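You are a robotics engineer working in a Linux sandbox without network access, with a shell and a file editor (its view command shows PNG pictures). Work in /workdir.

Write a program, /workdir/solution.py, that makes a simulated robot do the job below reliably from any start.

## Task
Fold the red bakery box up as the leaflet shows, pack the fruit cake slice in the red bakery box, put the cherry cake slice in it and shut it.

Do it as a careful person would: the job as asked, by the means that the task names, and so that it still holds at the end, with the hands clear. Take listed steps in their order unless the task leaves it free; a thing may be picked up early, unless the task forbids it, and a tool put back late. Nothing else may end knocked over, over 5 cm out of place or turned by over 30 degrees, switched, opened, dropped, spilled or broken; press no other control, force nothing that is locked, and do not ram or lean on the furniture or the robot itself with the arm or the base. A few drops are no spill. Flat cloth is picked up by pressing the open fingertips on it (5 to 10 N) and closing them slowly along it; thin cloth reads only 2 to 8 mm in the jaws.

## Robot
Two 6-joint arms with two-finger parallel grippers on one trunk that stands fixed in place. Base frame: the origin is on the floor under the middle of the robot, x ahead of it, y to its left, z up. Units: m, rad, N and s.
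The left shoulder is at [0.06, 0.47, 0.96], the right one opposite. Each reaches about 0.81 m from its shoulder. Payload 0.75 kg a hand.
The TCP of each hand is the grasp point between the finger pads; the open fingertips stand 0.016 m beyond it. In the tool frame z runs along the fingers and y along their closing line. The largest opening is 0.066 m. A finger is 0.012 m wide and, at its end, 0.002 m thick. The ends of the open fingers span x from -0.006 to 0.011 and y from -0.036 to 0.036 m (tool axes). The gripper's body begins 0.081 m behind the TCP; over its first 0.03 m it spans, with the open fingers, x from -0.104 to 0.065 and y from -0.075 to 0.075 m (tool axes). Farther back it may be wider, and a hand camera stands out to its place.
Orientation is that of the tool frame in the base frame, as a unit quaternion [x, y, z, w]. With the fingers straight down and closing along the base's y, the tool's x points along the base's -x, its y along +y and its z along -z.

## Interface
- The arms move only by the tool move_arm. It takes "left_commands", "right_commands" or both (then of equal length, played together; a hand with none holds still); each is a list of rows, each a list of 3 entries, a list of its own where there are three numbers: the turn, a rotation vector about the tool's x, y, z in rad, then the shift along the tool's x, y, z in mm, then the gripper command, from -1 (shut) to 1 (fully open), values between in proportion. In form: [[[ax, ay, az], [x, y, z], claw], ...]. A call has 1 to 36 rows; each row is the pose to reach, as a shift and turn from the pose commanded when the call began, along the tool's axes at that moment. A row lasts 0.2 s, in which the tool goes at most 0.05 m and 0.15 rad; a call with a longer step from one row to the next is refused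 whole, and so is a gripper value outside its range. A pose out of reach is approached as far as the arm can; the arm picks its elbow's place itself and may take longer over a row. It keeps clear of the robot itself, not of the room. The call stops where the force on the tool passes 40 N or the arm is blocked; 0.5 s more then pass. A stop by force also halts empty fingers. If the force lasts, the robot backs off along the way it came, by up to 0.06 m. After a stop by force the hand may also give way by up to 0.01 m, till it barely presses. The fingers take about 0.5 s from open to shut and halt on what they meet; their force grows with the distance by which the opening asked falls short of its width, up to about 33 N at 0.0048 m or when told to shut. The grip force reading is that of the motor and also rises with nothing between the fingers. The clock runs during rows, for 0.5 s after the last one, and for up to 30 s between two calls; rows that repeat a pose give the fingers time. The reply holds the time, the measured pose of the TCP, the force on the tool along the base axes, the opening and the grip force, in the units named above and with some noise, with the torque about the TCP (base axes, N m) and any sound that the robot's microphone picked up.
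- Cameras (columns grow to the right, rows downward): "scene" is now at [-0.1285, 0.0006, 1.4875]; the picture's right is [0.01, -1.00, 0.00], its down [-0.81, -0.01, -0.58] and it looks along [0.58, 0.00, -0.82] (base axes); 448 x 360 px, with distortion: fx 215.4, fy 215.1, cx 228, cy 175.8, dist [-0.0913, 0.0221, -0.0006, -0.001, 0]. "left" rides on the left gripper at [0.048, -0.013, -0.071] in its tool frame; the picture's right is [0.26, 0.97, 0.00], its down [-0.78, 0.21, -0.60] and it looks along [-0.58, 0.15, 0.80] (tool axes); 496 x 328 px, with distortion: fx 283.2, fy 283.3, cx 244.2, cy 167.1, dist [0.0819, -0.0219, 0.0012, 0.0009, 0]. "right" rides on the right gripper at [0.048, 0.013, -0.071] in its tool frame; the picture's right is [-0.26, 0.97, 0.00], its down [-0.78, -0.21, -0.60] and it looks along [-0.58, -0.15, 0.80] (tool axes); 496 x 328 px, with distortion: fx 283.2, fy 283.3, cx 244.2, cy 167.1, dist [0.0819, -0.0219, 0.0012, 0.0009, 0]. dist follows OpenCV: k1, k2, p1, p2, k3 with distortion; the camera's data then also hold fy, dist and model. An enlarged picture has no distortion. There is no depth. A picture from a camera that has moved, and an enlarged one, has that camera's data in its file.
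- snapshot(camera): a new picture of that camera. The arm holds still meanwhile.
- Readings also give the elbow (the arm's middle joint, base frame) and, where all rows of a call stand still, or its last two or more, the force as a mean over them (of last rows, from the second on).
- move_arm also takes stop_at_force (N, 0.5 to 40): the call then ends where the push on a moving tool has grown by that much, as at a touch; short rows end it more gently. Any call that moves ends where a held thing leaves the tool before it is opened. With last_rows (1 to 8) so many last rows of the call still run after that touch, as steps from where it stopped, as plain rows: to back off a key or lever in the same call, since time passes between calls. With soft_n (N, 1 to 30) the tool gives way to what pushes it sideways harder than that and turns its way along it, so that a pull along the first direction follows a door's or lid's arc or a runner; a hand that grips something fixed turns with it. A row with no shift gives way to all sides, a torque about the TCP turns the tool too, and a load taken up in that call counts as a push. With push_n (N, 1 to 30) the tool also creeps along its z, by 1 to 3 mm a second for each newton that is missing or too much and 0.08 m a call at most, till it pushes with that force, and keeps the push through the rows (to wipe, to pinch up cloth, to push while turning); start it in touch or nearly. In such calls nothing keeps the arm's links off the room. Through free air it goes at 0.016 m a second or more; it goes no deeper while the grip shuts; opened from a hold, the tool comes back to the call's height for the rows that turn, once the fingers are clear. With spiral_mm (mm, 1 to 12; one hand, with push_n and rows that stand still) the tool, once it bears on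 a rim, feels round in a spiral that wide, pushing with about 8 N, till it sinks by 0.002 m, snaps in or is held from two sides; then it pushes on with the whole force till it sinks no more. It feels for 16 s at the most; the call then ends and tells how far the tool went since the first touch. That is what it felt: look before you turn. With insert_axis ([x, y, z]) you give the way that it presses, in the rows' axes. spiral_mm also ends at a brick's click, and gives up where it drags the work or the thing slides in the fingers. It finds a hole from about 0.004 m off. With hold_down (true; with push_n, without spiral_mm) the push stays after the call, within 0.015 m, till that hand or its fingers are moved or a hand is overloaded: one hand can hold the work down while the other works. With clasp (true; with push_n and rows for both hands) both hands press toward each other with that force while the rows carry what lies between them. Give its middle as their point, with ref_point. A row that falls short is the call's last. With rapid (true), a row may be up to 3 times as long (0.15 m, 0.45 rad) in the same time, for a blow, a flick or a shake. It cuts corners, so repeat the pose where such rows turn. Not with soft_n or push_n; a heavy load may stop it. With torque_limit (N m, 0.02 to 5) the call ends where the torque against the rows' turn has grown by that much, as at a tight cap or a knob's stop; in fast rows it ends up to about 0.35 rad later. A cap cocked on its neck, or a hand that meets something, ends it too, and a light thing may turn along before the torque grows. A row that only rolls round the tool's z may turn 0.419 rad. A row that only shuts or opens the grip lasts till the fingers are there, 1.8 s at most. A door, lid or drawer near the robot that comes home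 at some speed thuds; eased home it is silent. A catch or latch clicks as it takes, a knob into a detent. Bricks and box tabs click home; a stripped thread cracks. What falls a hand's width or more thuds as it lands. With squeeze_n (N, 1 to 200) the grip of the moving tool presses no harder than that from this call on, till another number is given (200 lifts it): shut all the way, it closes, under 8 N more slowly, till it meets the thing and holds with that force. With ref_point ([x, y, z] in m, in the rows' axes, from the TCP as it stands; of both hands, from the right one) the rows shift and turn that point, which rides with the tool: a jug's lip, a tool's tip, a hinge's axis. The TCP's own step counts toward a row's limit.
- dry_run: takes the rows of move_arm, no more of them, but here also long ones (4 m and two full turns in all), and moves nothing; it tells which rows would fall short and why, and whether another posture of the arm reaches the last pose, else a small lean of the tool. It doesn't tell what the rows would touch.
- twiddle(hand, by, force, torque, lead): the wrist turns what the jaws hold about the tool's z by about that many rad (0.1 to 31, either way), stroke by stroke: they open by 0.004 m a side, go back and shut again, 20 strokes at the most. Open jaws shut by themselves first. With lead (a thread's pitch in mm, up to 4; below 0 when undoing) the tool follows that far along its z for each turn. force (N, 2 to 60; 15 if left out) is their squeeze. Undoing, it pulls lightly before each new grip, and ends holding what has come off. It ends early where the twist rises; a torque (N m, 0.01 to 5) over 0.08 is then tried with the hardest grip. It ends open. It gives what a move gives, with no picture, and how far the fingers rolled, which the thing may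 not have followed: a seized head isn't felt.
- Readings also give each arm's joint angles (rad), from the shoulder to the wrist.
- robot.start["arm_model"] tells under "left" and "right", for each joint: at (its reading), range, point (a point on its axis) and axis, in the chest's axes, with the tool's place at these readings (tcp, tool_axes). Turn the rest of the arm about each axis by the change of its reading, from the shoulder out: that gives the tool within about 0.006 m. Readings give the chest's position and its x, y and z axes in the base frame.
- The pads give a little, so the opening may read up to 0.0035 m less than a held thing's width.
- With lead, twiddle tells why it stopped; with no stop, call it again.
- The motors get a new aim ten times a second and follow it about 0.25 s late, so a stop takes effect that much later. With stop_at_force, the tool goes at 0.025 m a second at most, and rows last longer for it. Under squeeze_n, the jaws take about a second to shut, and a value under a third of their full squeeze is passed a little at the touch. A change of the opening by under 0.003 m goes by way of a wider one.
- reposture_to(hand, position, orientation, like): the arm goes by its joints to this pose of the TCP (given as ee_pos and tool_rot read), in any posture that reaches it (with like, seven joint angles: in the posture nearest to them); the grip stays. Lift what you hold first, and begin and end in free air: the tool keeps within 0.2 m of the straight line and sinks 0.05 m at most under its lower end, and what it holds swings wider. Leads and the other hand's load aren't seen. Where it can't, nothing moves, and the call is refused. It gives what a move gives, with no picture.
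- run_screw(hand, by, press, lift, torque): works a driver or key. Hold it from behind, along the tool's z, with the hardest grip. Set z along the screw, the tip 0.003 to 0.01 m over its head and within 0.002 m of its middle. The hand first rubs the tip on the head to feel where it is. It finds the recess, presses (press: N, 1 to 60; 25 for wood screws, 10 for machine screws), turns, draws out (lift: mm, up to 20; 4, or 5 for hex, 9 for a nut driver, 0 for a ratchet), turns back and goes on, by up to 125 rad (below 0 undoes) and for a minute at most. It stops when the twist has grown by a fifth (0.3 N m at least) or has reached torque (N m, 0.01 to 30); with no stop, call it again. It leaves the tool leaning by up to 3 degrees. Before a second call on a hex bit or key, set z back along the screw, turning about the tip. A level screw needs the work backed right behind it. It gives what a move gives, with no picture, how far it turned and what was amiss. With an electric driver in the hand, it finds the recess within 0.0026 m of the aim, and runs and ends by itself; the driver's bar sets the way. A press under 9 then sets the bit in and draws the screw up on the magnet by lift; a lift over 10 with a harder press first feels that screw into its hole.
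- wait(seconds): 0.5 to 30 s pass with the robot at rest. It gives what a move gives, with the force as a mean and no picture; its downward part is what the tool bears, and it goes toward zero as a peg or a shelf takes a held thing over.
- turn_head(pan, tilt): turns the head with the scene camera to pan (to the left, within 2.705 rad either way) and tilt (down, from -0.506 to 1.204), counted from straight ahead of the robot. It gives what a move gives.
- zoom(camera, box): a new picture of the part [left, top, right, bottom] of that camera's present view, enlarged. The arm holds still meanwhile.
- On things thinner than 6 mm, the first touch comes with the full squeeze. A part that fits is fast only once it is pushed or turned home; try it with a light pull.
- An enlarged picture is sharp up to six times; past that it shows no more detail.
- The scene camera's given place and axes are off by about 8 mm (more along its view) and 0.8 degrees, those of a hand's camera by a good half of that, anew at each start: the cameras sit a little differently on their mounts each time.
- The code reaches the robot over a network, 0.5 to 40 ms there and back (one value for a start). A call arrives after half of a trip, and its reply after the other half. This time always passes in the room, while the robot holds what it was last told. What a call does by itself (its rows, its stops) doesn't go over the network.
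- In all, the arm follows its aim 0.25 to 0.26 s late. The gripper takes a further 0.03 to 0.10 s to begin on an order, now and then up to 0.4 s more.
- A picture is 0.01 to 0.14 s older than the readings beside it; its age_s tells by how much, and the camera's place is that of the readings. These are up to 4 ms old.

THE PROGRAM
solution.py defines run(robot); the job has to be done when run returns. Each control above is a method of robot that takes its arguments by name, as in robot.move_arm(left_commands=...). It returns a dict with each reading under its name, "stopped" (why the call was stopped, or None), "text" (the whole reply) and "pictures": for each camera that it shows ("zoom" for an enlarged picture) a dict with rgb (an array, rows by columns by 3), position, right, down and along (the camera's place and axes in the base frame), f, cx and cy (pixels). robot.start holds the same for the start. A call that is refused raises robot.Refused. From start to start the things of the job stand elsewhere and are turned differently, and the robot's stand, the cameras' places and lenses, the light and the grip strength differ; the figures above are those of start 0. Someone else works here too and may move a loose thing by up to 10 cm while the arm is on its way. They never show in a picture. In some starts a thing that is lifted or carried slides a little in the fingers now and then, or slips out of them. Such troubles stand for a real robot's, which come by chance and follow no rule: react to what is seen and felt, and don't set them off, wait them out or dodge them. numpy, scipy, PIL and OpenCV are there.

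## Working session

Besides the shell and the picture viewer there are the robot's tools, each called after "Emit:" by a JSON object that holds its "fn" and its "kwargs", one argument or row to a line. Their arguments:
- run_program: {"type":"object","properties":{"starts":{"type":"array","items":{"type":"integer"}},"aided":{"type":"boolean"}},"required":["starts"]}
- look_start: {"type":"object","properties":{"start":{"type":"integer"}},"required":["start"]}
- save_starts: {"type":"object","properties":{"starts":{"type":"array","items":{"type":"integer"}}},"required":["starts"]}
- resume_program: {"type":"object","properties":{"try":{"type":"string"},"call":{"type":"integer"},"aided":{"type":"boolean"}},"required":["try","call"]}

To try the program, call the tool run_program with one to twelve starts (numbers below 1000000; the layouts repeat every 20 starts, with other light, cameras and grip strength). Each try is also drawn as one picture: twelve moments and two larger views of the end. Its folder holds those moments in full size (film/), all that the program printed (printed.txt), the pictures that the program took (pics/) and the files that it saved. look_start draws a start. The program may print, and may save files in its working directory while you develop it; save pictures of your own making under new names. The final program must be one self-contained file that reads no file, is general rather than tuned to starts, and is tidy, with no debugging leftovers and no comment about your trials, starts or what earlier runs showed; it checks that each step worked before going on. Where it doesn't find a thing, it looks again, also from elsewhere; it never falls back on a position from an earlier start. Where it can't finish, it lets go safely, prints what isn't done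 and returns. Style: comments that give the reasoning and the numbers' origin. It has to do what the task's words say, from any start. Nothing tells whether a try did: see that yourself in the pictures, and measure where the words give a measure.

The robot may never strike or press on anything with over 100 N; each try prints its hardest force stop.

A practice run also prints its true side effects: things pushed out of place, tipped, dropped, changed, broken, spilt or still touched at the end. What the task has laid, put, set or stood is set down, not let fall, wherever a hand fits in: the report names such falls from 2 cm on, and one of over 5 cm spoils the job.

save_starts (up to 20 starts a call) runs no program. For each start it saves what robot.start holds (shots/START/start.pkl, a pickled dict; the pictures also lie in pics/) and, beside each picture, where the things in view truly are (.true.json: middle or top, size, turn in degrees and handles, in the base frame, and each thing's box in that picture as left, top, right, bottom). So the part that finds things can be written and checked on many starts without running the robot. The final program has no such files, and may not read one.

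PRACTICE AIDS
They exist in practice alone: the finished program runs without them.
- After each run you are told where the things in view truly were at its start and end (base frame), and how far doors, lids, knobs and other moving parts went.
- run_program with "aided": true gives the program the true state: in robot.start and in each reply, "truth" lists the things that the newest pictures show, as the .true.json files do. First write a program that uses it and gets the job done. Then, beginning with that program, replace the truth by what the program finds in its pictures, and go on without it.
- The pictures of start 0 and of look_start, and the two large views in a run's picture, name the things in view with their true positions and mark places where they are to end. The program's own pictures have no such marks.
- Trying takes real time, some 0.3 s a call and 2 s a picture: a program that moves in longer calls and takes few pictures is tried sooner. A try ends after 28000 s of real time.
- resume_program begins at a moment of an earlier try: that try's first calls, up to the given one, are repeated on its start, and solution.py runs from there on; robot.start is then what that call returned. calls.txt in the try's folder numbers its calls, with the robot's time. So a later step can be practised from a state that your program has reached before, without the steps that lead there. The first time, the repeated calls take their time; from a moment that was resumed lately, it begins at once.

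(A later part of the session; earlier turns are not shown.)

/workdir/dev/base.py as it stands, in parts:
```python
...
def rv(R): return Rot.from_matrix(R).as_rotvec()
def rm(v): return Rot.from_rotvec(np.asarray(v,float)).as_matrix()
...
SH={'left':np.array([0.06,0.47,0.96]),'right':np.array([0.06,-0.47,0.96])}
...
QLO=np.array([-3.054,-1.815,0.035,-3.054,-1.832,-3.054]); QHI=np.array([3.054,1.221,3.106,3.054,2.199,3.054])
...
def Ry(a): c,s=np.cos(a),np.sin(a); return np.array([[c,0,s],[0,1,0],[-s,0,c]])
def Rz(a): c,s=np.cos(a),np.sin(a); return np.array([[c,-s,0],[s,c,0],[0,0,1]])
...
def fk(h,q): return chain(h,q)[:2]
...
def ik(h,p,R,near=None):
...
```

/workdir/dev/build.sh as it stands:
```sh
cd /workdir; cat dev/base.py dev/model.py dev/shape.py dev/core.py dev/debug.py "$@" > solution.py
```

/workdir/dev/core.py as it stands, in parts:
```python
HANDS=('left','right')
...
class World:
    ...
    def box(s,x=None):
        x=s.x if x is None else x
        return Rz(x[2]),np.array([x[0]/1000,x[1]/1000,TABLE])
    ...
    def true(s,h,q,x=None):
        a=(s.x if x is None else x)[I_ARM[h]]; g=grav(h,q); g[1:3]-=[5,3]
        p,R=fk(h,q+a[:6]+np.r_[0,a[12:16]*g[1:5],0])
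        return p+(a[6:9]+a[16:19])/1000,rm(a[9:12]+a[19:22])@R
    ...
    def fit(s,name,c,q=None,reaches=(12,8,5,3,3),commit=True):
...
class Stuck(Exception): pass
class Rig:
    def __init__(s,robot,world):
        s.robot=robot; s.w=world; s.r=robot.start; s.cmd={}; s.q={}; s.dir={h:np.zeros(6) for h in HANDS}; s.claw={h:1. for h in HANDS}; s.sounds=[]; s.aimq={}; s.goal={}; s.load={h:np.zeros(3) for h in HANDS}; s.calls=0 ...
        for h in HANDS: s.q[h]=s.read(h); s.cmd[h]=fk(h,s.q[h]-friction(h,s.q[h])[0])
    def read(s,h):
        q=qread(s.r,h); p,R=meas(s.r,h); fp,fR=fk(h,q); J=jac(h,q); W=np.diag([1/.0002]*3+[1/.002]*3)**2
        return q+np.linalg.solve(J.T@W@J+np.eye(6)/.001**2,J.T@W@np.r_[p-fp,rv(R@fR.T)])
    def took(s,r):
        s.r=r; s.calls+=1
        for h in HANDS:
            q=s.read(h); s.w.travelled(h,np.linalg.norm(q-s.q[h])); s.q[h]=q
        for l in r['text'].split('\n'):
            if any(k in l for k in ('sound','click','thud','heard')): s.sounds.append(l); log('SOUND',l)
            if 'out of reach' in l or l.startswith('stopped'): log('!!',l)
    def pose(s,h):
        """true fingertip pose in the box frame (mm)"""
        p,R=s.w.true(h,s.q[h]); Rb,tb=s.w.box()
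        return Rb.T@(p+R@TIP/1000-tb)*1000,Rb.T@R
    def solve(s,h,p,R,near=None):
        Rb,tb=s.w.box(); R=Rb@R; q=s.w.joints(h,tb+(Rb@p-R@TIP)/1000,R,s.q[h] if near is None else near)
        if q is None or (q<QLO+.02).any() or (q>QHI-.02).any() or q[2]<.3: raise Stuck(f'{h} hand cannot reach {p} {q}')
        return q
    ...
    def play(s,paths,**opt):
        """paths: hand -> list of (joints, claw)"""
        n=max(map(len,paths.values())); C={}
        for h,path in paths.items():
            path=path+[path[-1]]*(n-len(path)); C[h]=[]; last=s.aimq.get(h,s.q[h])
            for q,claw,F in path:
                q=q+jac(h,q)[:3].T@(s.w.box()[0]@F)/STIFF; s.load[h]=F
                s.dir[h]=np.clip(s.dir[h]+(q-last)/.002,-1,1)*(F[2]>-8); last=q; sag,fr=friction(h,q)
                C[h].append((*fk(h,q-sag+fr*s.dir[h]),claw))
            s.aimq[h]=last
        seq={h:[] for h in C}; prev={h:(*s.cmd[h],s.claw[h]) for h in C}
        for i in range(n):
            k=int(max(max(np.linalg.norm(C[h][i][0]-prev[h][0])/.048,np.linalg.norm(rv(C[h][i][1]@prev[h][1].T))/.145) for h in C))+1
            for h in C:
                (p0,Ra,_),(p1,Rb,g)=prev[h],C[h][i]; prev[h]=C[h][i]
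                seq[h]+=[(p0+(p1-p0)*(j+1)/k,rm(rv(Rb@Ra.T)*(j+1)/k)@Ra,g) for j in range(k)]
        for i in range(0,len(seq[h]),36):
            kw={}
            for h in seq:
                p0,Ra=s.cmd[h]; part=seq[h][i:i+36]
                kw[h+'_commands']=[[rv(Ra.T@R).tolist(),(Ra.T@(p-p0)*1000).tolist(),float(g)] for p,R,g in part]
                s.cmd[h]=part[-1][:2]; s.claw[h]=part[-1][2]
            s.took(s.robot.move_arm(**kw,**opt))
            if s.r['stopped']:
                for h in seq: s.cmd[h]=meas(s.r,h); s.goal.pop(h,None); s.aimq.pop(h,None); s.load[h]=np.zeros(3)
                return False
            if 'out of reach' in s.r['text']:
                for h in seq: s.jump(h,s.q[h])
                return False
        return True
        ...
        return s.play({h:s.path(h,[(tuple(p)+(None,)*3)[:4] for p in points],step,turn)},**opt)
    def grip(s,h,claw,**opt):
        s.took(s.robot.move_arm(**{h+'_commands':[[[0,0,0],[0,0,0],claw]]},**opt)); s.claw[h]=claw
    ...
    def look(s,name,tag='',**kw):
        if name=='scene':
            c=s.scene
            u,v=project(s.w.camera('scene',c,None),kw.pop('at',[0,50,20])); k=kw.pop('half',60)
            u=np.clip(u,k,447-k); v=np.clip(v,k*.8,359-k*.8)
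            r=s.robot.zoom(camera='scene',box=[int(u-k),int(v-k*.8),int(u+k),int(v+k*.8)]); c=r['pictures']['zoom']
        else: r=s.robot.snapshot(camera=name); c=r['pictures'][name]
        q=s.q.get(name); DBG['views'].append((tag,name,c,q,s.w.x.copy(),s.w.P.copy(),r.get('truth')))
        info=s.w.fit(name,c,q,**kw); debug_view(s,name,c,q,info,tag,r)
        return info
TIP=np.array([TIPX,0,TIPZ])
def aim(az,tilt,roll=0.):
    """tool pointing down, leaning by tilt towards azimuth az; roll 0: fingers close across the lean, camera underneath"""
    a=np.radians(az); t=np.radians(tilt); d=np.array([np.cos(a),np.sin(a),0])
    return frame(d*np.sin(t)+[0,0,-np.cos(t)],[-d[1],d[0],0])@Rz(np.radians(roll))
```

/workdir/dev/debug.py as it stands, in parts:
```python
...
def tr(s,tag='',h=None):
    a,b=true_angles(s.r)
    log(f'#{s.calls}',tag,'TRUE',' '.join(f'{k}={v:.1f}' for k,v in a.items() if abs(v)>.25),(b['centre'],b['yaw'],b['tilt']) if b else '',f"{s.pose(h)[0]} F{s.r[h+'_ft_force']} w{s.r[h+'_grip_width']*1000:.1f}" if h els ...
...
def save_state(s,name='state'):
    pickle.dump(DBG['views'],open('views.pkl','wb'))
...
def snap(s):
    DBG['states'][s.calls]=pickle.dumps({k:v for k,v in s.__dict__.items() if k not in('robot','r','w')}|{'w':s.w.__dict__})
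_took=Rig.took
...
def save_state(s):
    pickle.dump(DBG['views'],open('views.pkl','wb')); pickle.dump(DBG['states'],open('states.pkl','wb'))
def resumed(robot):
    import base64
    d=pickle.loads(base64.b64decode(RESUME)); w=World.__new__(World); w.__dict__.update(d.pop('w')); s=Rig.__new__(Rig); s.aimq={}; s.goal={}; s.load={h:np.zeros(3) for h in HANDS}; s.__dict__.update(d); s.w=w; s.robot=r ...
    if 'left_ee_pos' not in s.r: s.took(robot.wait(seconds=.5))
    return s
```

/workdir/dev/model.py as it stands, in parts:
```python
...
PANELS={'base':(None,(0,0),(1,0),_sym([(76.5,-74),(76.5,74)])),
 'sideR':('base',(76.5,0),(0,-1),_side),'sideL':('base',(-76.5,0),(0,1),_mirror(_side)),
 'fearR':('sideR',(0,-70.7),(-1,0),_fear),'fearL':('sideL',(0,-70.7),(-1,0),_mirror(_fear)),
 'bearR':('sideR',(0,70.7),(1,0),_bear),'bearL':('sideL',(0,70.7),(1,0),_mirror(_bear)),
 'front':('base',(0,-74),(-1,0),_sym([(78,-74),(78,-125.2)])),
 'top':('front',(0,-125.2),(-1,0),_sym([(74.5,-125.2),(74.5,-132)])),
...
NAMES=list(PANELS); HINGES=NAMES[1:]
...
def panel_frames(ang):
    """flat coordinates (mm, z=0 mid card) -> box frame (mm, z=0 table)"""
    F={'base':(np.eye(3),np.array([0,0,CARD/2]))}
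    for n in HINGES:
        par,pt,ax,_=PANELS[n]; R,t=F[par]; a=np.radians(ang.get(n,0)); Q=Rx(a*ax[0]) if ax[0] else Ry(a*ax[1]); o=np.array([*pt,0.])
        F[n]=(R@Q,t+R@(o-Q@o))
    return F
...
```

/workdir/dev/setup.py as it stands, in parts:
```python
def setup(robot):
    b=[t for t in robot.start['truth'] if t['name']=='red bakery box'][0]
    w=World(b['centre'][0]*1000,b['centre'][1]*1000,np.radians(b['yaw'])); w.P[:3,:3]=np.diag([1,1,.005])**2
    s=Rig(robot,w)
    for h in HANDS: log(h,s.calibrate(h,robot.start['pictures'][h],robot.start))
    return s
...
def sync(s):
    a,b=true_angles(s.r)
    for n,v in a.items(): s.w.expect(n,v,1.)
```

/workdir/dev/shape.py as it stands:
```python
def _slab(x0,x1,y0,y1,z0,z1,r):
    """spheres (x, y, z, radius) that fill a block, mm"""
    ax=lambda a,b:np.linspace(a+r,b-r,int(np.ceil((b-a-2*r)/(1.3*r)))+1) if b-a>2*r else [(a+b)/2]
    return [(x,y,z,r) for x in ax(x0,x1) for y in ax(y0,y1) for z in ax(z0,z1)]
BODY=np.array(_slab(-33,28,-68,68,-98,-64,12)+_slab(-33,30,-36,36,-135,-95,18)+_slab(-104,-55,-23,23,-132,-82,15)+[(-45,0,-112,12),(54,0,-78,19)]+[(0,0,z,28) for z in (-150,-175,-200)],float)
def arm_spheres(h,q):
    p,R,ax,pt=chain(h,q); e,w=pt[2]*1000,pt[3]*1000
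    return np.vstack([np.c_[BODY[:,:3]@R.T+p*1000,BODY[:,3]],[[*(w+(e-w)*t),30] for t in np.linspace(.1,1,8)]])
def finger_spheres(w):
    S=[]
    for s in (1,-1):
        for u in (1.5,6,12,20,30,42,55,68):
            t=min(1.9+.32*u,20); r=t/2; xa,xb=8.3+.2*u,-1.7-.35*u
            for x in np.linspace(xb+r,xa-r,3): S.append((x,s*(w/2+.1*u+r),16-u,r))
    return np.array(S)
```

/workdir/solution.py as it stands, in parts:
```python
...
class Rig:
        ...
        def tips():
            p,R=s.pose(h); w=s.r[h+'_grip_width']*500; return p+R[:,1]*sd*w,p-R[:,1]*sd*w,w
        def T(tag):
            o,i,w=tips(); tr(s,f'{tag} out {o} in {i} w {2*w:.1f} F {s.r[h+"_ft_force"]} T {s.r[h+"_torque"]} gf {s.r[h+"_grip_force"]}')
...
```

```bash
cd /workdir; cat > dev/plan.py <<'EOF'
from collections import namedtuple
from scipy.spatial.distance import cdist
Way=namedtuple('Way','p R claw F ang touch',defaults=(None,None,None,()))
UPV=np.array([0,0,1.])
def _halfplanes(poly):
    p=np.array(poly,float); e=np.roll(p,-1,0)-p; n=np.c_[e[:,1],-e[:,0]]/np.linalg.norm(e,axis=1)[:,None]
    n*=np.sign(((p-p.mean(0))*n).sum(1))[:,None]
    return n.T,(p*n).sum(1)
RIMS={n:_halfplanes(PANELS[n][3]) for n in NAMES}
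_FR={}
def frames(ang):
    key=tuple(round(ang.get(n,0),1) for n in HINGES)
    if key not in _FR: _FR[key]=panel_frames(ang)
    return _FR[key]
def width(claw): return 33+33*claw
def claw_for(w): return w/33-1
_FS={}
def hand_spheres(claw):
    k=round(width(claw))
    if k not in _FS:
        S=np.vstack([finger_spheres(k),BODY]); S[:,:3]-=TIP; _FS[k]=S
    return _FS[k]
NF=len(finger_spheres(0))
def finger_points(w):
    u=np.arange(0,64,2.)
    return np.vstack([np.c_[x,s*(w/2+y),-u] for s in (1,-1) for x in (5+.2*u,-5-.35*u) for y in (.1*u,1.85+.42*u)])
SHUT=finger_points(0)
def on_panel(ang,name,x,y,z=0.):
    R,t=frames(ang)[name]; return R@[x,y,z]+t
def touching(ang,name,x,y,R,pts=SHUT):
    """tip place at which the fingers just touch the outer face of a panel"""
    Q,t=frames(ang)[name]; q=pts@(Q.T@R).T+[x,y,0]; n,d=RIMS[name]; q=q[(q[:,:2]@n-d).max(1)<0]
    return Q@[x,y,-CARD/2-(q[:,2].max() if len(q) else 0)]+t
def orientations(tilts=(0,12,24,36,46),azs=range(0,360,30),rolls=range(0,360,30)):
    return [aim(a,t,r-a) for t in tilts for a in (azs if t else [0]) for r in rolls]
def tilt_of(R): return np.degrees(np.arccos(np.clip(-R[2,2],-1,1)))
HOME={'left':np.array([-.25,-.2,1.65,0,1.55,0]),'right':np.array([.25,-.2,1.65,0,1.55,0])}
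Option=namedtuple('Option','cost h ways qs S gap')
def between(S,T): return (cdist(S[:,:3],T[:,:3])-S[:,3:]-T[:,3]).min()
class Planner:
    def __init__(s,world): s.w=world; s.blocks=[]
    def spheres(s,h,q,claw,p=None,R=None):
        Rb,tb=s.w.box()
        if p is None:
            p,R=s.w.true(h,q); p=Rb.T@(p+R@TIP/1000-tb)*1000; R=Rb.T@R
        H=hand_spheres(claw); e=Rb.T@(SH[h]+Rz(q[0])@Ry(q[1])@[.06,0,.3]-tb)*1000; w=p-R[:,2]*216
        return np.vstack([np.c_[H[:,:3]@R.T+p,H[:,3]],np.c_[w+np.outer(np.linspace(.1,1,8),e-w),np.full(8,30.)]])
    def gap(s,S,ang,touch=(),why=False):
        """least clearance (mm); fingers may touch what is named in touch"""
        Rb,tb=s.w.box(); B=S[:,:3]@Rb.T+tb*1000; r=S[:,3]; G={}
        G['trunk']=(np.hypot(np.maximum(B[:,0]-180,0),np.maximum(B[:,2]-833,0))-r).min()-12
        G['table']=(S[NF:,2]-r[NF:]).min()
        if 'table' not in touch: G['table']=min(G['table'],(S[:NF,2]-r[:NF]).min()+6)
        for name,c,Q,half in s.blocks:
            k=NF if name in touch else 0
            G[name]=(np.linalg.norm(np.maximum(np.abs((B[k:]-c)@Q)-half,0),axis=1)-r[k:]).min()
        for n,(R,t) in frames(ang).items():
            if R[2,2]>.9999 and t[2]<2: continue
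            q=(S[:,:3]-t)@R; N,d=RIMS[n]; g=np.hypot(np.maximum((q[:,:2]@N-d).max(1),0),q[:,2])-CARD/2-r
            G[n]=g[NF:].min() if n in touch else min(g[NF:].min(),g[:NF].min()+3)
        return min((v,k) for k,v in G.items()) if why else min(G.values())
    def reach(s,h,p,R,near):
        """nominal joints and their strain, or None"""
        Rb,tb=s.w.box(); R=Rb@R; p=tb+(Rb@p-R@TIP)/1000; q=ik(h,p,R)
        if q is None: return None
        dp,dR=s.w.true(h,q); q=ik(h,2*p-dp,R@dR.T@R)
        if q is None or q[2]<.5 or q[4]<.25 or abs(q[3])>2.3 or (q<QLO+.12).any() or (q>QHI-.12).any(): return None
        if near is not None and np.abs(q-near).max()>2.2: return None
        return q
    def options(s,hands,plans,least=3.):
        """plans: (cost, ways); returns those that an arm can follow, the best first"""
        out=[]; now=s.w.ang()
        for cost,ways in plans:
            for h in hands:
                qs=[]
                for w in ways:
                    qs.append(s.reach(h,w.p,w.R,qs[-1] if qs else None))
                    if qs[-1] is None: break
                else:
                    S=[]; gap=99
                    for w,q in zip(ways,qs):
                        S.append(s.spheres(h,q,w.claw,w.p,w.R)); gap=min(gap,s.gap(S[-1],w.ang or now,w.touch))
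                        if gap<least: break
                    else:
                        Q=np.array(qs); strain=4*max(0,.85-Q[:,2].min())+3*max(0,.6-Q[:,4].min())+.3*np.abs(Q[:,3]).max()+.12*np.abs(Q[:,5]).max()
                        out.append(Option(cost+strain+.25*max(0,14-gap),h,ways,qs,S,gap))
        return sorted(out,key=lambda o:o.cost)
    def pair(s,A,B,together=False,least=8.):
        """the best two options of different hands that keep clear of each other"""
        cand=sorted(((a.cost+b.cost,i,j) for i,a in enumerate(A[:150]) for j,b in enumerate(B[:300]) if a.h!=b.h)); best=None
        for k,(cost,i,j) in enumerate(cand[:6000]):
            if best and cost>best[0]: break
            a,b=A[i],B[j]; gap=99
            for Sa,Sb in (zip(a.S[::-1],b.S[::-1]) if together else ((S,b.S[-1]) for S in a.S[::-1])):
                gap=min(gap,between(Sa,Sb))
                if gap<least: break
            else:
                cost+=.12*max(0,25-gap)
                if not best or cost<best[0]: best=(cost,a,b,gap)
        if not best: raise Stuck(f'no room for both hands ({len(A)}, {len(B)} options)')
        log('pair cost %.1f gap %.0f'%(best[0],best[3]),[(o.h,round(o.cost,1),round(o.gap),describe(o.ways[1].R)) for o in best[1:3]],len(A),len(B))
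        return best[1:3]
    def line(s,h,qs):
        out=[qs[0]]
        for a,b in zip(qs,qs[1:]):
            (p,R),(p1,R1)=fk(h,a),fk(h,b); k=int(max(np.linalg.norm(p1-p)/.04,np.linalg.norm(rv(R1@R.T))/.135,np.abs(b-a).max()/.15))+1
            out+=[a+(b-a)*(i+1)/k for i in range(k)]
        return out
    def route(s,h,a,b,claws,other):
        ang=s.w.ang(); up=lambda q,d:q-np.array([0,d,0,0,0,0])
        def gap(q,claw):
            S=s.spheres(h,q,claw); return min(s.gap(S,ang),between(S,other)-5)
        ends=gap(a,claws[0]),gap(b,claws[1])
        for via in ([],[up(b,.15)],[up(a,.15),up(b,.15)],[up(a,.3),up(b,.3)],[up(a,.5),up(b,.5)],[up(a,.2),HOME[h],up(b,.2)],[up(a,.5),HOME[h],up(b,.5)]):
            qs=s.line(h,[a]+via+[b]); n=len(qs)
            if all(min(gap(q,c) for c in set(claws))>min(20,ends[0]-2+4*i,ends[1]-2+4*(n-1-i)) for i,q in list(enumerate(qs))[1:-1]): return qs
def describe(R):
    az=np.degrees(np.arctan2(R[1,2],R[0,2])); t=tilt_of(R); M=aim(az,t).T@R
    return int(round(az)),int(round(t)),int(round(np.degrees(np.arctan2(M[1,0],M[0,0]))))
EOF
python3 - <<'EOF'
import re
p='/workdir/dev/core.py'; s=open(p).read()
s=s.replace("s.robot=robot; s.w=world;","s.robot=robot; s.w=world; s.plan=Planner(world);")
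s=s.replace("    def grip(s,h,claw,**opt):",'''    def follow(s,ways,step=20.,turn=.13,**opt):
        """ways: hand -> waypoints; the hands pass their waypoints together"""
        paths={h:[] for h in ways}
        for pts in zip(*ways.values()):
            pts={h:(w.p,w.R,w.claw,w.F) for h,w in zip(ways,pts)}; k=max(s.steps(h,pt,step,turn) for h,pt in pts.items())
            for h,pt in pts.items(): paths[h]+=s.leg(h,pt,k,paths[h][-1][0] if paths[h] else s.q[h])
        return s.play(paths,**opt)
    def start(s,h): return (*(s.goal.get(h) or s.pose(h)),s.claw[h],s.load[h])[:4] if h not in s.last else s.last[h]
    def steps(s,h,pt,step,turn):
        p0,Ra,g0,F0=s.start(h); p,R,g,F=pt; F=np.zeros(3) if F is None else F
        return int(max(np.linalg.norm(p-p0)/step,np.linalg.norm(rv(R@Ra.T))/turn,np.linalg.norm(F-F0)/8))+1
    def leg(s,h,pt,k,q):
        p0,Ra,g0,F0=s.start(h); p,R,g,F=pt; F=np.zeros(3) if F is None else np.array(F,float); w=rv(R@Ra.T); out=[]
        for t in (np.arange(k)+1)/k:
            q=s.solve(h,p0+(p-p0)*t,rm(w*t)@Ra,q); out.append((q,g0+(g-g0)*t,F0+(F-F0)*t))
        s.last[h]=(p,R,g,F); s.goal[h]=(p,R)
        return out
    def travel(s,goals):
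        """goals: hand -> (joints, claw), through free air"""
        P=s.plan; now={h:(s.aimq.get(h,s.q[h]),s.claw[h]) for h in HANDS}; other=dict(zip(HANDS,HANDS[::-1])); hs=list(goals)
        orders=[[(h,goals[h]) for h in o] for o in (hs,hs[::-1])]
        orders+=[[(o[1][0],(HOME[o[1][0]],o[1][1][1]))]+o for o in orders if len(o)==2]
        for order in orders:
            at=dict(now); legs=[]
            for h,(q,claw) in order:
                qs=P.route(h,at[h][0],q,(at[h][1],claw),P.spheres(other[h],*at[other[h]]))
                if qs is None: break
                legs.append({h:[(x,claw,np.zeros(3)) for x in qs[1:]]}); at[h]=(q,claw)
            else: break
        else: raise Stuck('no free way for the arms')
        if len(legs)==2:
            both={**legs[0],**legs[1]}; n=max(map(len,both.values()))
            if all(between(*[P.spheres(h,*v[min(i,len(v)-1)][:2]) for h,v in both.items()])>20 for i in range(n)): legs=[both]
        for leg in legs:
            for h in leg: s.goal.pop(h,None)
            if not s.play(leg): raise Stuck('an arm was stopped on its way')
    def ready(s,*opts):
        s.travel({o.h:(s.solve(o.h,o.ways[0].p,o.ways[0].R,o.qs[0]),o.ways[0].claw) for o in opts})
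    def grip(s,h,claw,**opt):''')
s=s.replace("s.aimq={}; s.goal={};","s.aimq={}; s.goal={}; s.last={};")
s=s.replace("        n=max(map(len,paths.values())); C={}\n","        n=max(map(len,paths.values())); C={}; s.last={}\n")
s=s.replace("if 'out of reach' in l or l.startswith('stopped')","if 'out of reach' in l or 'would meet' in l or l.startswith('stopped')")
s=s.replace("""        info=s.w.fit(name,c,q,**kw); debug_view""","""        info=s.w.fit(name,c,q,**kw); debug_view""")
open(p,'w').write(s)
p='/workdir/dev/debug.py'; s=open(p).read()
s=s.replace("not in('robot','r','w')}|{'w':s.w.__dict__})","not in('robot','r','w','plan')}|{'w':s.w.__dict__,'blocks':s.plan.blocks})")
s=s.replace("s.__dict__.update(d); s.w=w;","s.last={}; s.plan=Planner(w); s.plan.blocks=d.pop('blocks',[]); s.__dict__.update(d); s.w=w;")
open(p,'w').write(s)
EOF
echo 'cd /workdir; cat dev/base.py dev/model.py dev/shape.py dev/core.py dev/plan.py dev/steps.py dev/debug.py "$@" > solution.py' > dev/build.sh
cat > dev/steps.py <<'EOF'
def edge_grip(R,d):
    """for shut fingers that stand on the table and push along d: tip offset of the leading corner, its height, and the overhang of the finger above it"""
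    P=SHUT@R.T; low=P[:,2].min(); n=len(P)//8; tips=P[::n]; k=int(np.argmax(tips@d-.3*tips[:,2]))
    over=max((P[i*n+5]-tips[k])@d/(P[i*n+5,2]-tips[k,2]) for i in range(8))
    return tips[k],tips[k,2]-low,over
def lift_ways(ang,name,along,R,a0,a1,depth,N,hinge=None):
    """the fingertip pushes on the free edge of a panel, towards its crease, and rides up with it"""
    hx,d,r=LIFT[name]; d=np.array([*d,0.]); h0=np.array([*hx,CARD/2])+np.cross(UPV,d)*along; off,high,over=edge_grip(R,d); touch=('table',name)+CHILD.get(name,())
    def way(a,N=0.,back=0.,up=0.,down=0.,shown=None):
        c,s=np.cos(np.radians(a)),np.sin(np.radians(a)); u=-d*c+UPV*s; n=d*s+UPV*c
        sink=depth+(6*min(1,max(0,a-60)/30) if depth else 0)
        p=h0+u*r-n*CARD/2-UPV*sink-d*sink*max(over,-c/max(s,.1)); p[2]=max(p[2],high)
        return Way(p-off-d*back+UPV*up,R,-1,-u*N-UPV*down,{**ang,name:a if shown is None else shown},touch)
    W=[way(a0,back=10,up=45),way(a0,back=8,up=8),way(a0,back=7,down=0 if depth else 5),way(a0,back=1,down=0 if depth else 5),way(a0,N,down=0 if depth else 3)]
    W+=[way(a,N*min(1,max(0,(85-a)/40))) for a in np.linspace(a0,a1,int((a1-a0)/14)+2)[1:]]
    rest=max(0,a1-28)
    return W+[way(max(rest,a1-14)),way(rest,back=8,up=3),way(rest,back=12,up=30)]
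LIFT={'sideR':((76.5,0),(-1,0),51.3),'sideL':((-76.5,0),(1,0),51.3),'inner':((0,-128.6),(0,1),52.6),'flap':((0,263.2),(0,-1),43.8)}
CHILD={'sideR':('fearR','bearR'),'sideL':('fearL','bearL')}
def lift_plans(ang,name,along,a0,a1,depth,N):
    d=np.array([*LIFT[name][1],0.]); out=[]
    for R in orientations((0,8,16,24,32)):
        off,high,over=edge_grip(R,d)
        if high<1.2 and -.3<over<.3: out.append((high+4*abs(over)+tilt_of(R)/40,lift_ways(ang,name,along,R,a0,a1,depth,N)))
    return out
EOF
cat > dev/off.py <<'EOF'
import os; os.chdir('/tmp')
exec(''.join(open('/workdir/dev/%s.py'%n).read() for n in ('base','model','shape','core','plan','steps')))
def log(*a): print(*a)
EOF
cat > /tmp/t1.py <<'EOF'
exec(open('/workdir/dev/off.py').read())
for b in ((351,151,32),(370,170,45),(400,150,20),(422,-5,-5),(326,133,55),(400,180,35)):
    w=World(b[0],b[1],np.radians(b[2])); P=Planner(w); t=time.time()
    for a0,a1,dep in ((0,55,0),(30,115,6)):
        try: P.pair(P.options(HANDS,lift_plans({},'sideR',0,a0,a1,dep,12)),P.options(HANDS,lift_plans({},'sideL',0,a0,a1,dep,12)),True)
        except Stuck as e: print(e)
    print(b,time.time()-t)
EOF
python3 /tmp/t1.py
```

```text
no room for both hands (43, 0 options)
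pair cost 5.7 gap 31 [('left', np.float64(0.9), 67, (0, 0, 0)), ('right', np.float64(4.7), 6, (60, 16, -90))] 42 7
(351, 151, 32) 1.459428071975708
pair cost 3.3 gap 97 [('left', np.float64(1.0), 75, (0, 0, 0)), ('right', np.float64(2.3), 15, (60, 16, -30))] 44 26
pair cost 3.9 gap 26 [('left', np.float64(1.0), 67, (0, 0, 0)), ('right', np.float64(2.9), 25, (60, 32, -30))] 44 35
(370, 170, 45) 1.6019506454467773
no room for both hands (32, 1 options)
pair cost 6.0 gap 23 [('left', np.float64(1.2), 58, (-90, 8, -90)), ('right', np.float64(4.5), 7, (60, 24, 150))] 33 24
(400, 150, 20) 1.1676445007324219
no room for both hands (0, 28 options)
no room for both hands (0, 67 options)
(422, -5, -5) 1.0977354049682617
pair cost 4.0 gap 99 [('left', np.float64(1.0), 75, (0, 0, 0)), ('right', np.float64(3.0), 16, (60, 32, 150))] 37 6
pair cost 4.0 gap 29 [('left', np.float64(1.0), 67, (0, 0, 0)), ('right', np.float64(3.0), 19, (60, 32, 150))] 36 22
(326, 133, 55) 1.5350909233093262
pair cost 3.5 gap 99 [('left', np.float64(0.9), 75, (0, 0, 0)), ('right', np.float64(2.5), 24, (60, 24, -30))] 40 28
pair cost 4.3 gap 29 [('left', np.float64(0.9), 67, (0, 0, 0)), ('right', np.float64(3.4), 36, (60, 32, 150))] 41 33
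(400, 180, 35) 1.3169598579406738
```

```bash
cd /workdir; cat >> dev/steps.py <<'EOF'
def squeeze(s,a0,a1,depth,first=False):
    ang=s.w.ang(); P=s.plan
    A,B=P.pair(*[P.options(HANDS,lift_plans(ang,n,0,max(0,ang[n]),a1,depth,12 if not depth else 5)) for n in ('sideR','sideL')],True)
    if first:
        s.travel({o.h:(o.qs[0]-np.array([0,.22,0,0,0,0]),-1) for o in (A,B)})
        for h in HANDS: s.look(h,reaches=(35,25,15,8,5,3,3))
    s.ready(A,B)
    if first:
        for h in HANDS: s.look(h)
    n=min(len(A.ways),len(B.ways))
    def run(i,j,**k): s.follow({o.h:o.ways[i:j] for o in (A,B)},**k); tr(s,f'{i}:{j}','left'); tr(s,'','right')
    run(1,2)
    for h in HANDS: s.look(h)
    run(2,4); run(4,5); run(5,-3); run(-3,None)
EOF
sed -i 's/np.linspace(a0,a1,int((a1-a0)\/14)+2)\[1:\]/np.linspace(a0,a1,int(a1\/16)+2)[1:]/' dev/steps.py
cat > dev/e1.py <<'EOF'
def run(robot):
    s=setup(robot); t0=time.time()
    try:
        squeeze(s,0,55,0,True); sync(s)
        squeeze(s,0,112,6); sync(s)
        for h in HANDS: s.look(h)
    finally: save_state(s); log(time.time()-t0,s.r['time_s'])
EOF
sh dev/build.sh dev/setup.py dev/e1.py
```

```text
(no output)
```

Emit:
{"fn": "run_program", "kwargs": {
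  "starts": [8,12,5],
  "aided": true
}}

```text
start 8: the program crashed; ended at 0 s after 0 calls; force stops 0; side effects: none; picture: runs/027_start8/film.png
truly, at the start (base frame, m): red bakery box middle [0.335, 0.139, 0.741], turned 45.0 degrees; fruit cake slice middle [0.535, -0.081, 0.76], turned -59.0 degrees; red bakery box inside top [0.333, 0.14, 0.743], turned 45.0 degrees; cherry cake slice middle [0.615, -0.039, 0.76], turned -66.0 degrees; red bakery box right side middle [0.407, 0.21, 0.741], turned to -0.0 degrees (shut 90.0, open 0.0); red bakery box right front ear middle [0.477, 0.139, 0.741], turned to -0.0 degrees (shut 90.0, open 0.0); red bakery box front wall middle [0.405, 0.068, 0.741], turned to -0.0 degrees (shut 90.0, open 0.0); red bakery box right back ear middle [0.337, 0.281, 0.741], turned to 0.0 degrees (shut 90.0, open 0.0); red bakery box back wall middle [0.264, 0.21, 0.741], turned to -0.0 degrees (shut 90.0, open 0.0); red bakery box wall top middle [0.425, 0.047, 0.741], turned to -0.0 degrees (shut 90.0, open 0.0); red bakery box inner wall middle [0.445, 0.027, 0.741], turned to 0.0 degrees (shut 90.0, open 0.0); red bakery box left side middle [0.262, 0.067, 0.741], turned to -0.0 degrees (shut 90.0, open 0.0); red bakery box left front ear middle [0.332, -0.004, 0.741], turned to -0.0 degrees (shut 90.0, open 0.0); red bakery box right lid wing middle [0.261, 0.343, 0.741], turned to 0.0 degrees (shut 90.0, open 0.0); red bakery box lid middle [0.198, 0.277, 0.741], turned to 0.0 degrees (shut 90.0, open 0.0); serving board middle [0.575, -0.06, 0.745], turned -62.0 degrees
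truly, at the end (base frame, m): red bakery box middle [0.335, 0.139, 0.741], turned 45.0 degrees; fruit cake slice middle [0.535, -0.081, 0.76], turned -59.0 degrees; red bakery box inside top [0.333, 0.14, 0.743], turned 45.0 degrees; cherry cake slice middle [0.615, -0.039, 0.76], turned -66.0 degrees; red bakery box right side middle [0.407, 0.21, 0.741], turned to -0.0 degrees (shut 90.0, open 0.0); red bakery box right front ear middle [0.477, 0.139, 0.741], turned to -0.0 degrees (shut 90.0, open 0.0); red bakery box front wall middle [0.405, 0.068, 0.741], turned to -0.0 degrees (shut 90.0, open 0.0); red bakery box right back ear middle [0.337, 0.281, 0.741], turned to 0.0 degrees (shut 90.0, open 0.0); red bakery box back wall middle [0.264, 0.21, 0.741], turned to -0.0 degrees (shut 90.0, open 0.0); red bakery box wall top middle [0.425, 0.047, 0.741], turned to -0.0 degrees (shut 90.0, open 0.0); red bakery box inner wall middle [0.445, 0.027, 0.741], turned to 0.0 degrees (shut 90.0, open 0.0); red bakery box left side middle [0.262, 0.067, 0.741], turned to -0.0 degrees (shut 90.0, open 0.0); red bakery box left front ear middle [0.332, -0.004, 0.741], turned to -0.0 degrees (shut 90.0, open 0.0); red bakery box right lid wing middle [0.261, 0.343, 0.741], turned to 0.0 degrees (shut 90.0, open 0.0); red bakery box lid middle [0.198, 0.277, 0.741], turned to 0.0 degrees (shut 90.0, open 0.0); serving board middle [0.575, -0.06, 0.745], turned -62.0 degrees
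truly, parts that move: red bakery box right side turns from 90 (shut) to 0 (open) degrees: -0 at the start, -0 to -0 on the way, -0 at the end; red bakery box right front ear turns from 90 (shut) to 0 (open) degrees: -0 at the start, -0 to -0 on the way, -0 at the end; red bakery box front wall turns from 90 (shut) to 0 (open) degrees: -0 at the start, -0 to -0 on the way, -0 at the end; red bakery box right back ear turns from 90 (shut) to 0 (open) degrees: 0 at the start, 0 to 0 on the way, 0 at the end; red bakery box back wall turns from 90 (shut) to 0 (open) degrees: -0 at the start, -0 to -0 on the way, -0 at the end; red bakery box wall top turns from 90 (shut) to 0 (open) degrees: -0 at the start, -0 to -0 on the way, -0 at the end; red bakery box inner wall turns from 90 (shut) to 0 (open) degrees: 0 at the start, 0 to 0 on the way, 0 at the end; red bakery box left side turns from 90 (shut) to 0 (open) degrees: -0 at the start, -0 to -0 on the way, -0 at the end
Traceback (most recent call last):
  File "solution.py", line 630, in run
    squeeze(s,0,55,0,True); sync(s)
    ~~~~~~~^^^^^^^^^^^^^^^
  File "solution.py", line 558, in squeeze
    A,B=P.pair(*[P.options(HANDS,lift_plans(ang,n,0,max(0,ang[n]),a1,depth,12 if not depth else 5)) for n in ('sideR','sideL')],True)
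        ~~~~~~^^^^^^^^^^^^^^^^^^^^^^^^^^^^^^^^^^^^^^^^^^^^^^^^^^^^^^^^^^^^^^^^^^^^^^^^^^^^^^^^^^^^^^^^^^^^^^^^^^^^^^^^^^^^^^^^^^^^^^^
  File "solution.py", line 511, in pair
    if not best: raise Stuck(f'no room for both hands ({len(A)}, {len(B)} options)')
                 ^^^^^^^^^^^^^^^^^^^^^^^^^^^^^^^^^^^^^^^^^^^^^^^^^^^^^^^^^^^^^^^^^^^
<run_path>.Stuck: no room for both hands (43, 0 options)

start 12: the program crashed; ended at 15 s after 13 calls; force stops 0; side effects: none; picture: runs/027_start12/film.png
truly, at the start (base frame, m): red bakery box middle [0.441, 0.203, 0.741], turned 39.0 degrees; fruit cake slice middle [0.522, -0.102, 0.76], turned -60.0 degrees; red bakery box inside top [0.44, 0.204, 0.743], turned 39.0 degrees; cherry cake slice middle [0.602, -0.061, 0.76], turned -67.0 degrees; red bakery box back wall middle [0.378, 0.28, 0.741], turned to -0.0 degrees (shut 90.0, open 0.0); red bakery box lid middle [0.318, 0.354, 0.741], turned to 0.0 degrees (shut 90.0, open 0.0); red bakery box left back ear middle [0.299, 0.215, 0.741], turned to 0.0 degrees (shut 90.0, open 0.0); red bakery box right back ear middle [0.457, 0.344, 0.741], turned to 0.0 degrees (shut 90.0, open 0.0); red bakery box left lid wing middle [0.245, 0.298, 0.741], turned to 0.0 degrees (shut 90.0, open 0.0); red bakery box right lid wing middle [0.387, 0.414, 0.741], turned to 0.0 degrees (shut 90.0, open 0.0); red bakery box left side middle [0.362, 0.138, 0.741], turned to -0.0 degrees (shut 90.0, open 0.0); red bakery box right side middle [0.52, 0.267, 0.741], turned to -0.0 degrees (shut 90.0, open 0.0); red bakery box lid flap middle [0.261, 0.423, 0.741], turned to 0.0 degrees (shut 90.0, open 0.0); red bakery box leaflet middle [0.629, 0.394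, 0.873], turned -58.0 degrees; red bakery box front wall middle [0.504, 0.126, 0.741], turned to -0.0 degrees (shut 90.0, open 0.0); red bakery box left front ear middle [0.425, 0.061, 0.741], turned to -0.0 degrees (shut 90.0, open 0.0)
truly, at the end (base frame, m): red bakery box middle [0.435, 0.195, 0.742], turned 38.0 degrees; red bakery box inside top [0.434, 0.197, 0.743], turned 38.0 degrees; cherry cake slice middle [0.602, -0.061, 0.76], turned -67.0 degrees; red bakery box left side middle [0.354, 0.132, 0.741], turned to -0.0 degrees (shut 90.0, open 0.0); red bakery box right side middle [0.515, 0.258, 0.742], turned to 0.0 degrees (shut 90.0, open 0.0); red bakery box left back ear middle [0.293, 0.211, 0.742], turned to 0.2 degrees (shut 90.0, open 0.0); red bakery box right back ear middle [0.454, 0.336, 0.742], turned to 0.7 degrees (shut 90.0, open 0.0); red bakery box right front ear middle [0.577, 0.179, 0.742], turned to 0.3 degrees (shut 90.0, open 0.0); red bakery box leaflet middle [0.637, 0.398, 0.873], turned -57.0 degrees; red bakery box back wall middle [0.373, 0.274, 0.742], turned to -0.0 degrees (shut 90.0, open 0.0); red bakery box front wall middle [0.496, 0.117, 0.742], turned to 0.0 degrees (shut 90.0, open 0.0); red bakery box left lid wing middle [0.241, 0.295, 0.742], turned to 0.0 degrees (shut 90.0, open 0.0); red bakery box right lid wing middle [0.385, 0.407, 0.742], turned to 0.0 degrees (shut 90.0, open 0.0); red bakery box inner wall middle [0.532, 0.072, 0.742], turned to -0.0 degrees (shut 90.0, open 0.0); red bakery box lid middle [0.315, 0.348, 0.741], turned to 0.0 degrees (shut 90.0, open 0.0); serving board middle [0.562, -0.082, 0.745], turned -63.0 degrees
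truly, parts that move: red bakery box back wall turns from 90 (shut) to 0 (open) degrees: -0 at the start, -0 to -0 on the way, -0 at the end; red bakery box lid turns from 90 (shut) to 0 (open) degrees: 0 at the start, 0 to 0 on the way, 0 at the end; red bakery box left back ear turns from 90 (shut) to 0 (open) degrees: 0 at the start, 0 to 0.2 on the way, 0.2 at the end; red bakery box right back ear turns from 90 (shut) to 0 (open) degrees: 0 at the start, 0 to 0.7 on the way, 0.7 at the end; red bakery box left lid wing turns from 90 (shut) to 0 (open) degrees: 0 at the start, 0 to 0 on the way, 0 at the end; red bakery box right lid wing turns from 90 (shut) to 0 (open) degrees: 0 at the start, 0 to 0 on the way, 0 at the end; red bakery box left side turns from 90 (shut) to 0 (open) degrees: -0 at the start, -0 to -0 on the way, -0 at the end; red bakery box right side turns from 90 (shut) to 0 (open) degrees: -0 at the start, -0 to -0 on the way, 0 at the end
Traceback (most recent call last):
  File "solution.py", line 631, in run
    squeeze(s,0,112,6); sync(s)
    ~~~~~~~^^^^^^^^^^^
  File "solution.py", line 558, in squeeze
    A,B=P.pair(*[P.options(HANDS,lift_plans(ang,n,0,max(0,ang[n]),a1,depth,12 if not depth else 5)) for n in ('sideR','sideL')],True)
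        ~~~~~~^^^^^^^^^^^^^^^^^^^^^^^^^^^^^^^^^^^^^^^^^^^^^^^^^^^^^^^^^^^^^^^^^^^^^^^^^^^^^^^^^^^^^^^^^^^^^^^^^^^^^^^^^^^^^^^^^^^^^^^
  File "solution.py", line 511, in pair
    if not best: raise Stuck(f'no room for both hands ({len(A)}, {len(B)} options)')
                 ^^^^^^^^^^^^^^^^^^^^^^^^^^^^^^^^^^^^^^^^^^^^^^^^^^^^^^^^^^^^^^^^^^^
<run_path>.Stuck: no room for both hands (39, 36 options)

start 5: the program ran to its end; ended at 19 s after 23 calls; force stops 0; side effects: none; picture: runs/027_start5/film.png
truly, at the start (base frame, m): red bakery box middle [0.349, 0.092, 0.741], turned 44.0 degrees; fruit cake slice middle [0.532, -0.085, 0.76], turned -38.0 degrees; red bakery box inside top [0.348, 0.093, 0.743], turned 44.0 degrees; cherry cake slice middle [0.591, -0.017, 0.76], turned -45.0 degrees; red bakery box left front ear middle [0.346, -0.051, 0.741], turned to -0.0 degrees (shut 90.0, open 0.0); red bakery box left side middle [0.276, 0.02, 0.741], turned to -0.0 degrees (shut 90.0, open 0.0); red bakery box wall top middle [0.439, 0.0, 0.741], turned to -0.0 degrees (shut 90.0, open 0.0); red bakery box inner wall middle [0.459, -0.021, 0.741], turned to -0.0 degrees (shut 90.0, open 0.0); red bakery box front wall middle [0.419, 0.02, 0.741], turned to -0.0 degrees (shut 90.0, open 0.0); red bakery box right back ear middle [0.353, 0.234, 0.741], turned to 0.0 degrees (shut 90.0, open 0.0); red bakery box right side middle [0.422, 0.163, 0.741], turned to -0.0 degrees (shut 90.0, open 0.0); red bakery box back wall middle [0.279, 0.163, 0.741], turned to -0.0 degrees (shut 90.0, open 0.0); red bakery box right lid wing middle [0.276, 0.297, 0.741], turned to 0.0 degrees (shut 90.0, open 0.0); red bakery box lid middle [0.213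, 0.231, 0.741], turned to 0.0 degrees (shut 90.0, open 0.0); serving board middle [0.562, -0.051, 0.745], turned -41.0 degrees; red bakery box left back ear middle [0.207, 0.092, 0.741], turned to 0.0 degrees (shut 90.0, open 0.0)
truly, at the end (base frame, m): red bakery box middle [0.374, 0.122, 0.741], turned 44.0 degrees; fruit cake slice middle [0.532, -0.085, 0.76], turned -38.0 degrees; red bakery box inside top [0.373, 0.124, 0.743], turned 44.0 degrees; cherry cake slice middle [0.591, -0.017, 0.76], turned -45.0 degrees; red bakery box right side middle [0.437, 0.182, 0.765], turned to 67.1 degrees (shut 90.0, open 0.0); red bakery box left side middle [0.301, 0.052, 0.749], turned to 16.2 degrees (shut 90.0, open 0.0); red bakery box right front ear middle [0.506, 0.11, 0.765], turned to -0.0 degrees (shut 90.0, open 0.0); red bakery box right back ear middle [0.368, 0.254, 0.765], turned to -0.0 degrees (shut 90.0, open 0.0); red bakery box left back ear middle [0.233, 0.124, 0.749], turned to -0.0 degrees (shut 90.0, open 0.0); red bakery box front wall middle [0.444, 0.05, 0.742], turned to 0.0 degrees (shut 90.0, open 0.0); red bakery box back wall middle [0.305, 0.194, 0.741], turned to -0.0 degrees (shut 90.0, open 0.0); red bakery box wall top middle [0.464, 0.03, 0.742], turned to 0.0 degrees (shut 90.0, open 0.0); red bakery box inner wall middle [0.483, 0.009, 0.742], turned to 0.0 degrees (shut 90.0, open 0.0); red bakery box right lid wing middle [0.303, 0.328, 0.742], turned to 0.4 degrees (shut 90.0, open 0.0); red bakery box lid middle [0.24, 0.262, 0.741], turned to 0.0 degrees (shut 90.0, open 0.0); serving board middle [0.562, -0.051, 0.745], turned -41.0 degrees
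truly, parts that move: red bakery box left front ear turns from 90 (shut) to 0 (open) degrees: -0 at the start, -0.1 to -0 on the way, -0.1 at the end; red bakery box left side turns from 90 (shut) to 0 (open) degrees: -0 at the start, -0.7 to 16.2 on the way, 16.2 at the end; red bakery box wall top turns from 90 (shut) to 0 (open) degrees: -0 at the start, -0 to 0.1 on the way, 0 at the end; red bakery box inner wall turns from 90 (shut) to 0 (open) degrees: -0 at the start, -0 to 0.1 on the way, 0 at the end; red bakery box front wall turns from 90 (shut) to 0 (open) degrees: -0 at the start, -0 to 0.4 on the way, 0 at the end; red bakery box right back ear turns from 90 (shut) to 0 (open) degrees: 0 at the start, 0 to 0.1 on the way, -0 at the end; red bakery box right side turns from 90 (shut) to 0 (open) degrees: -0 at the start, -0 to 133.7 on the way, 67.1 at the end; red bakery box back wall turns from 90 (shut) to 0 (open) degrees: -0 at the start, -0.1 to -0 on the way, -0 at the end
```

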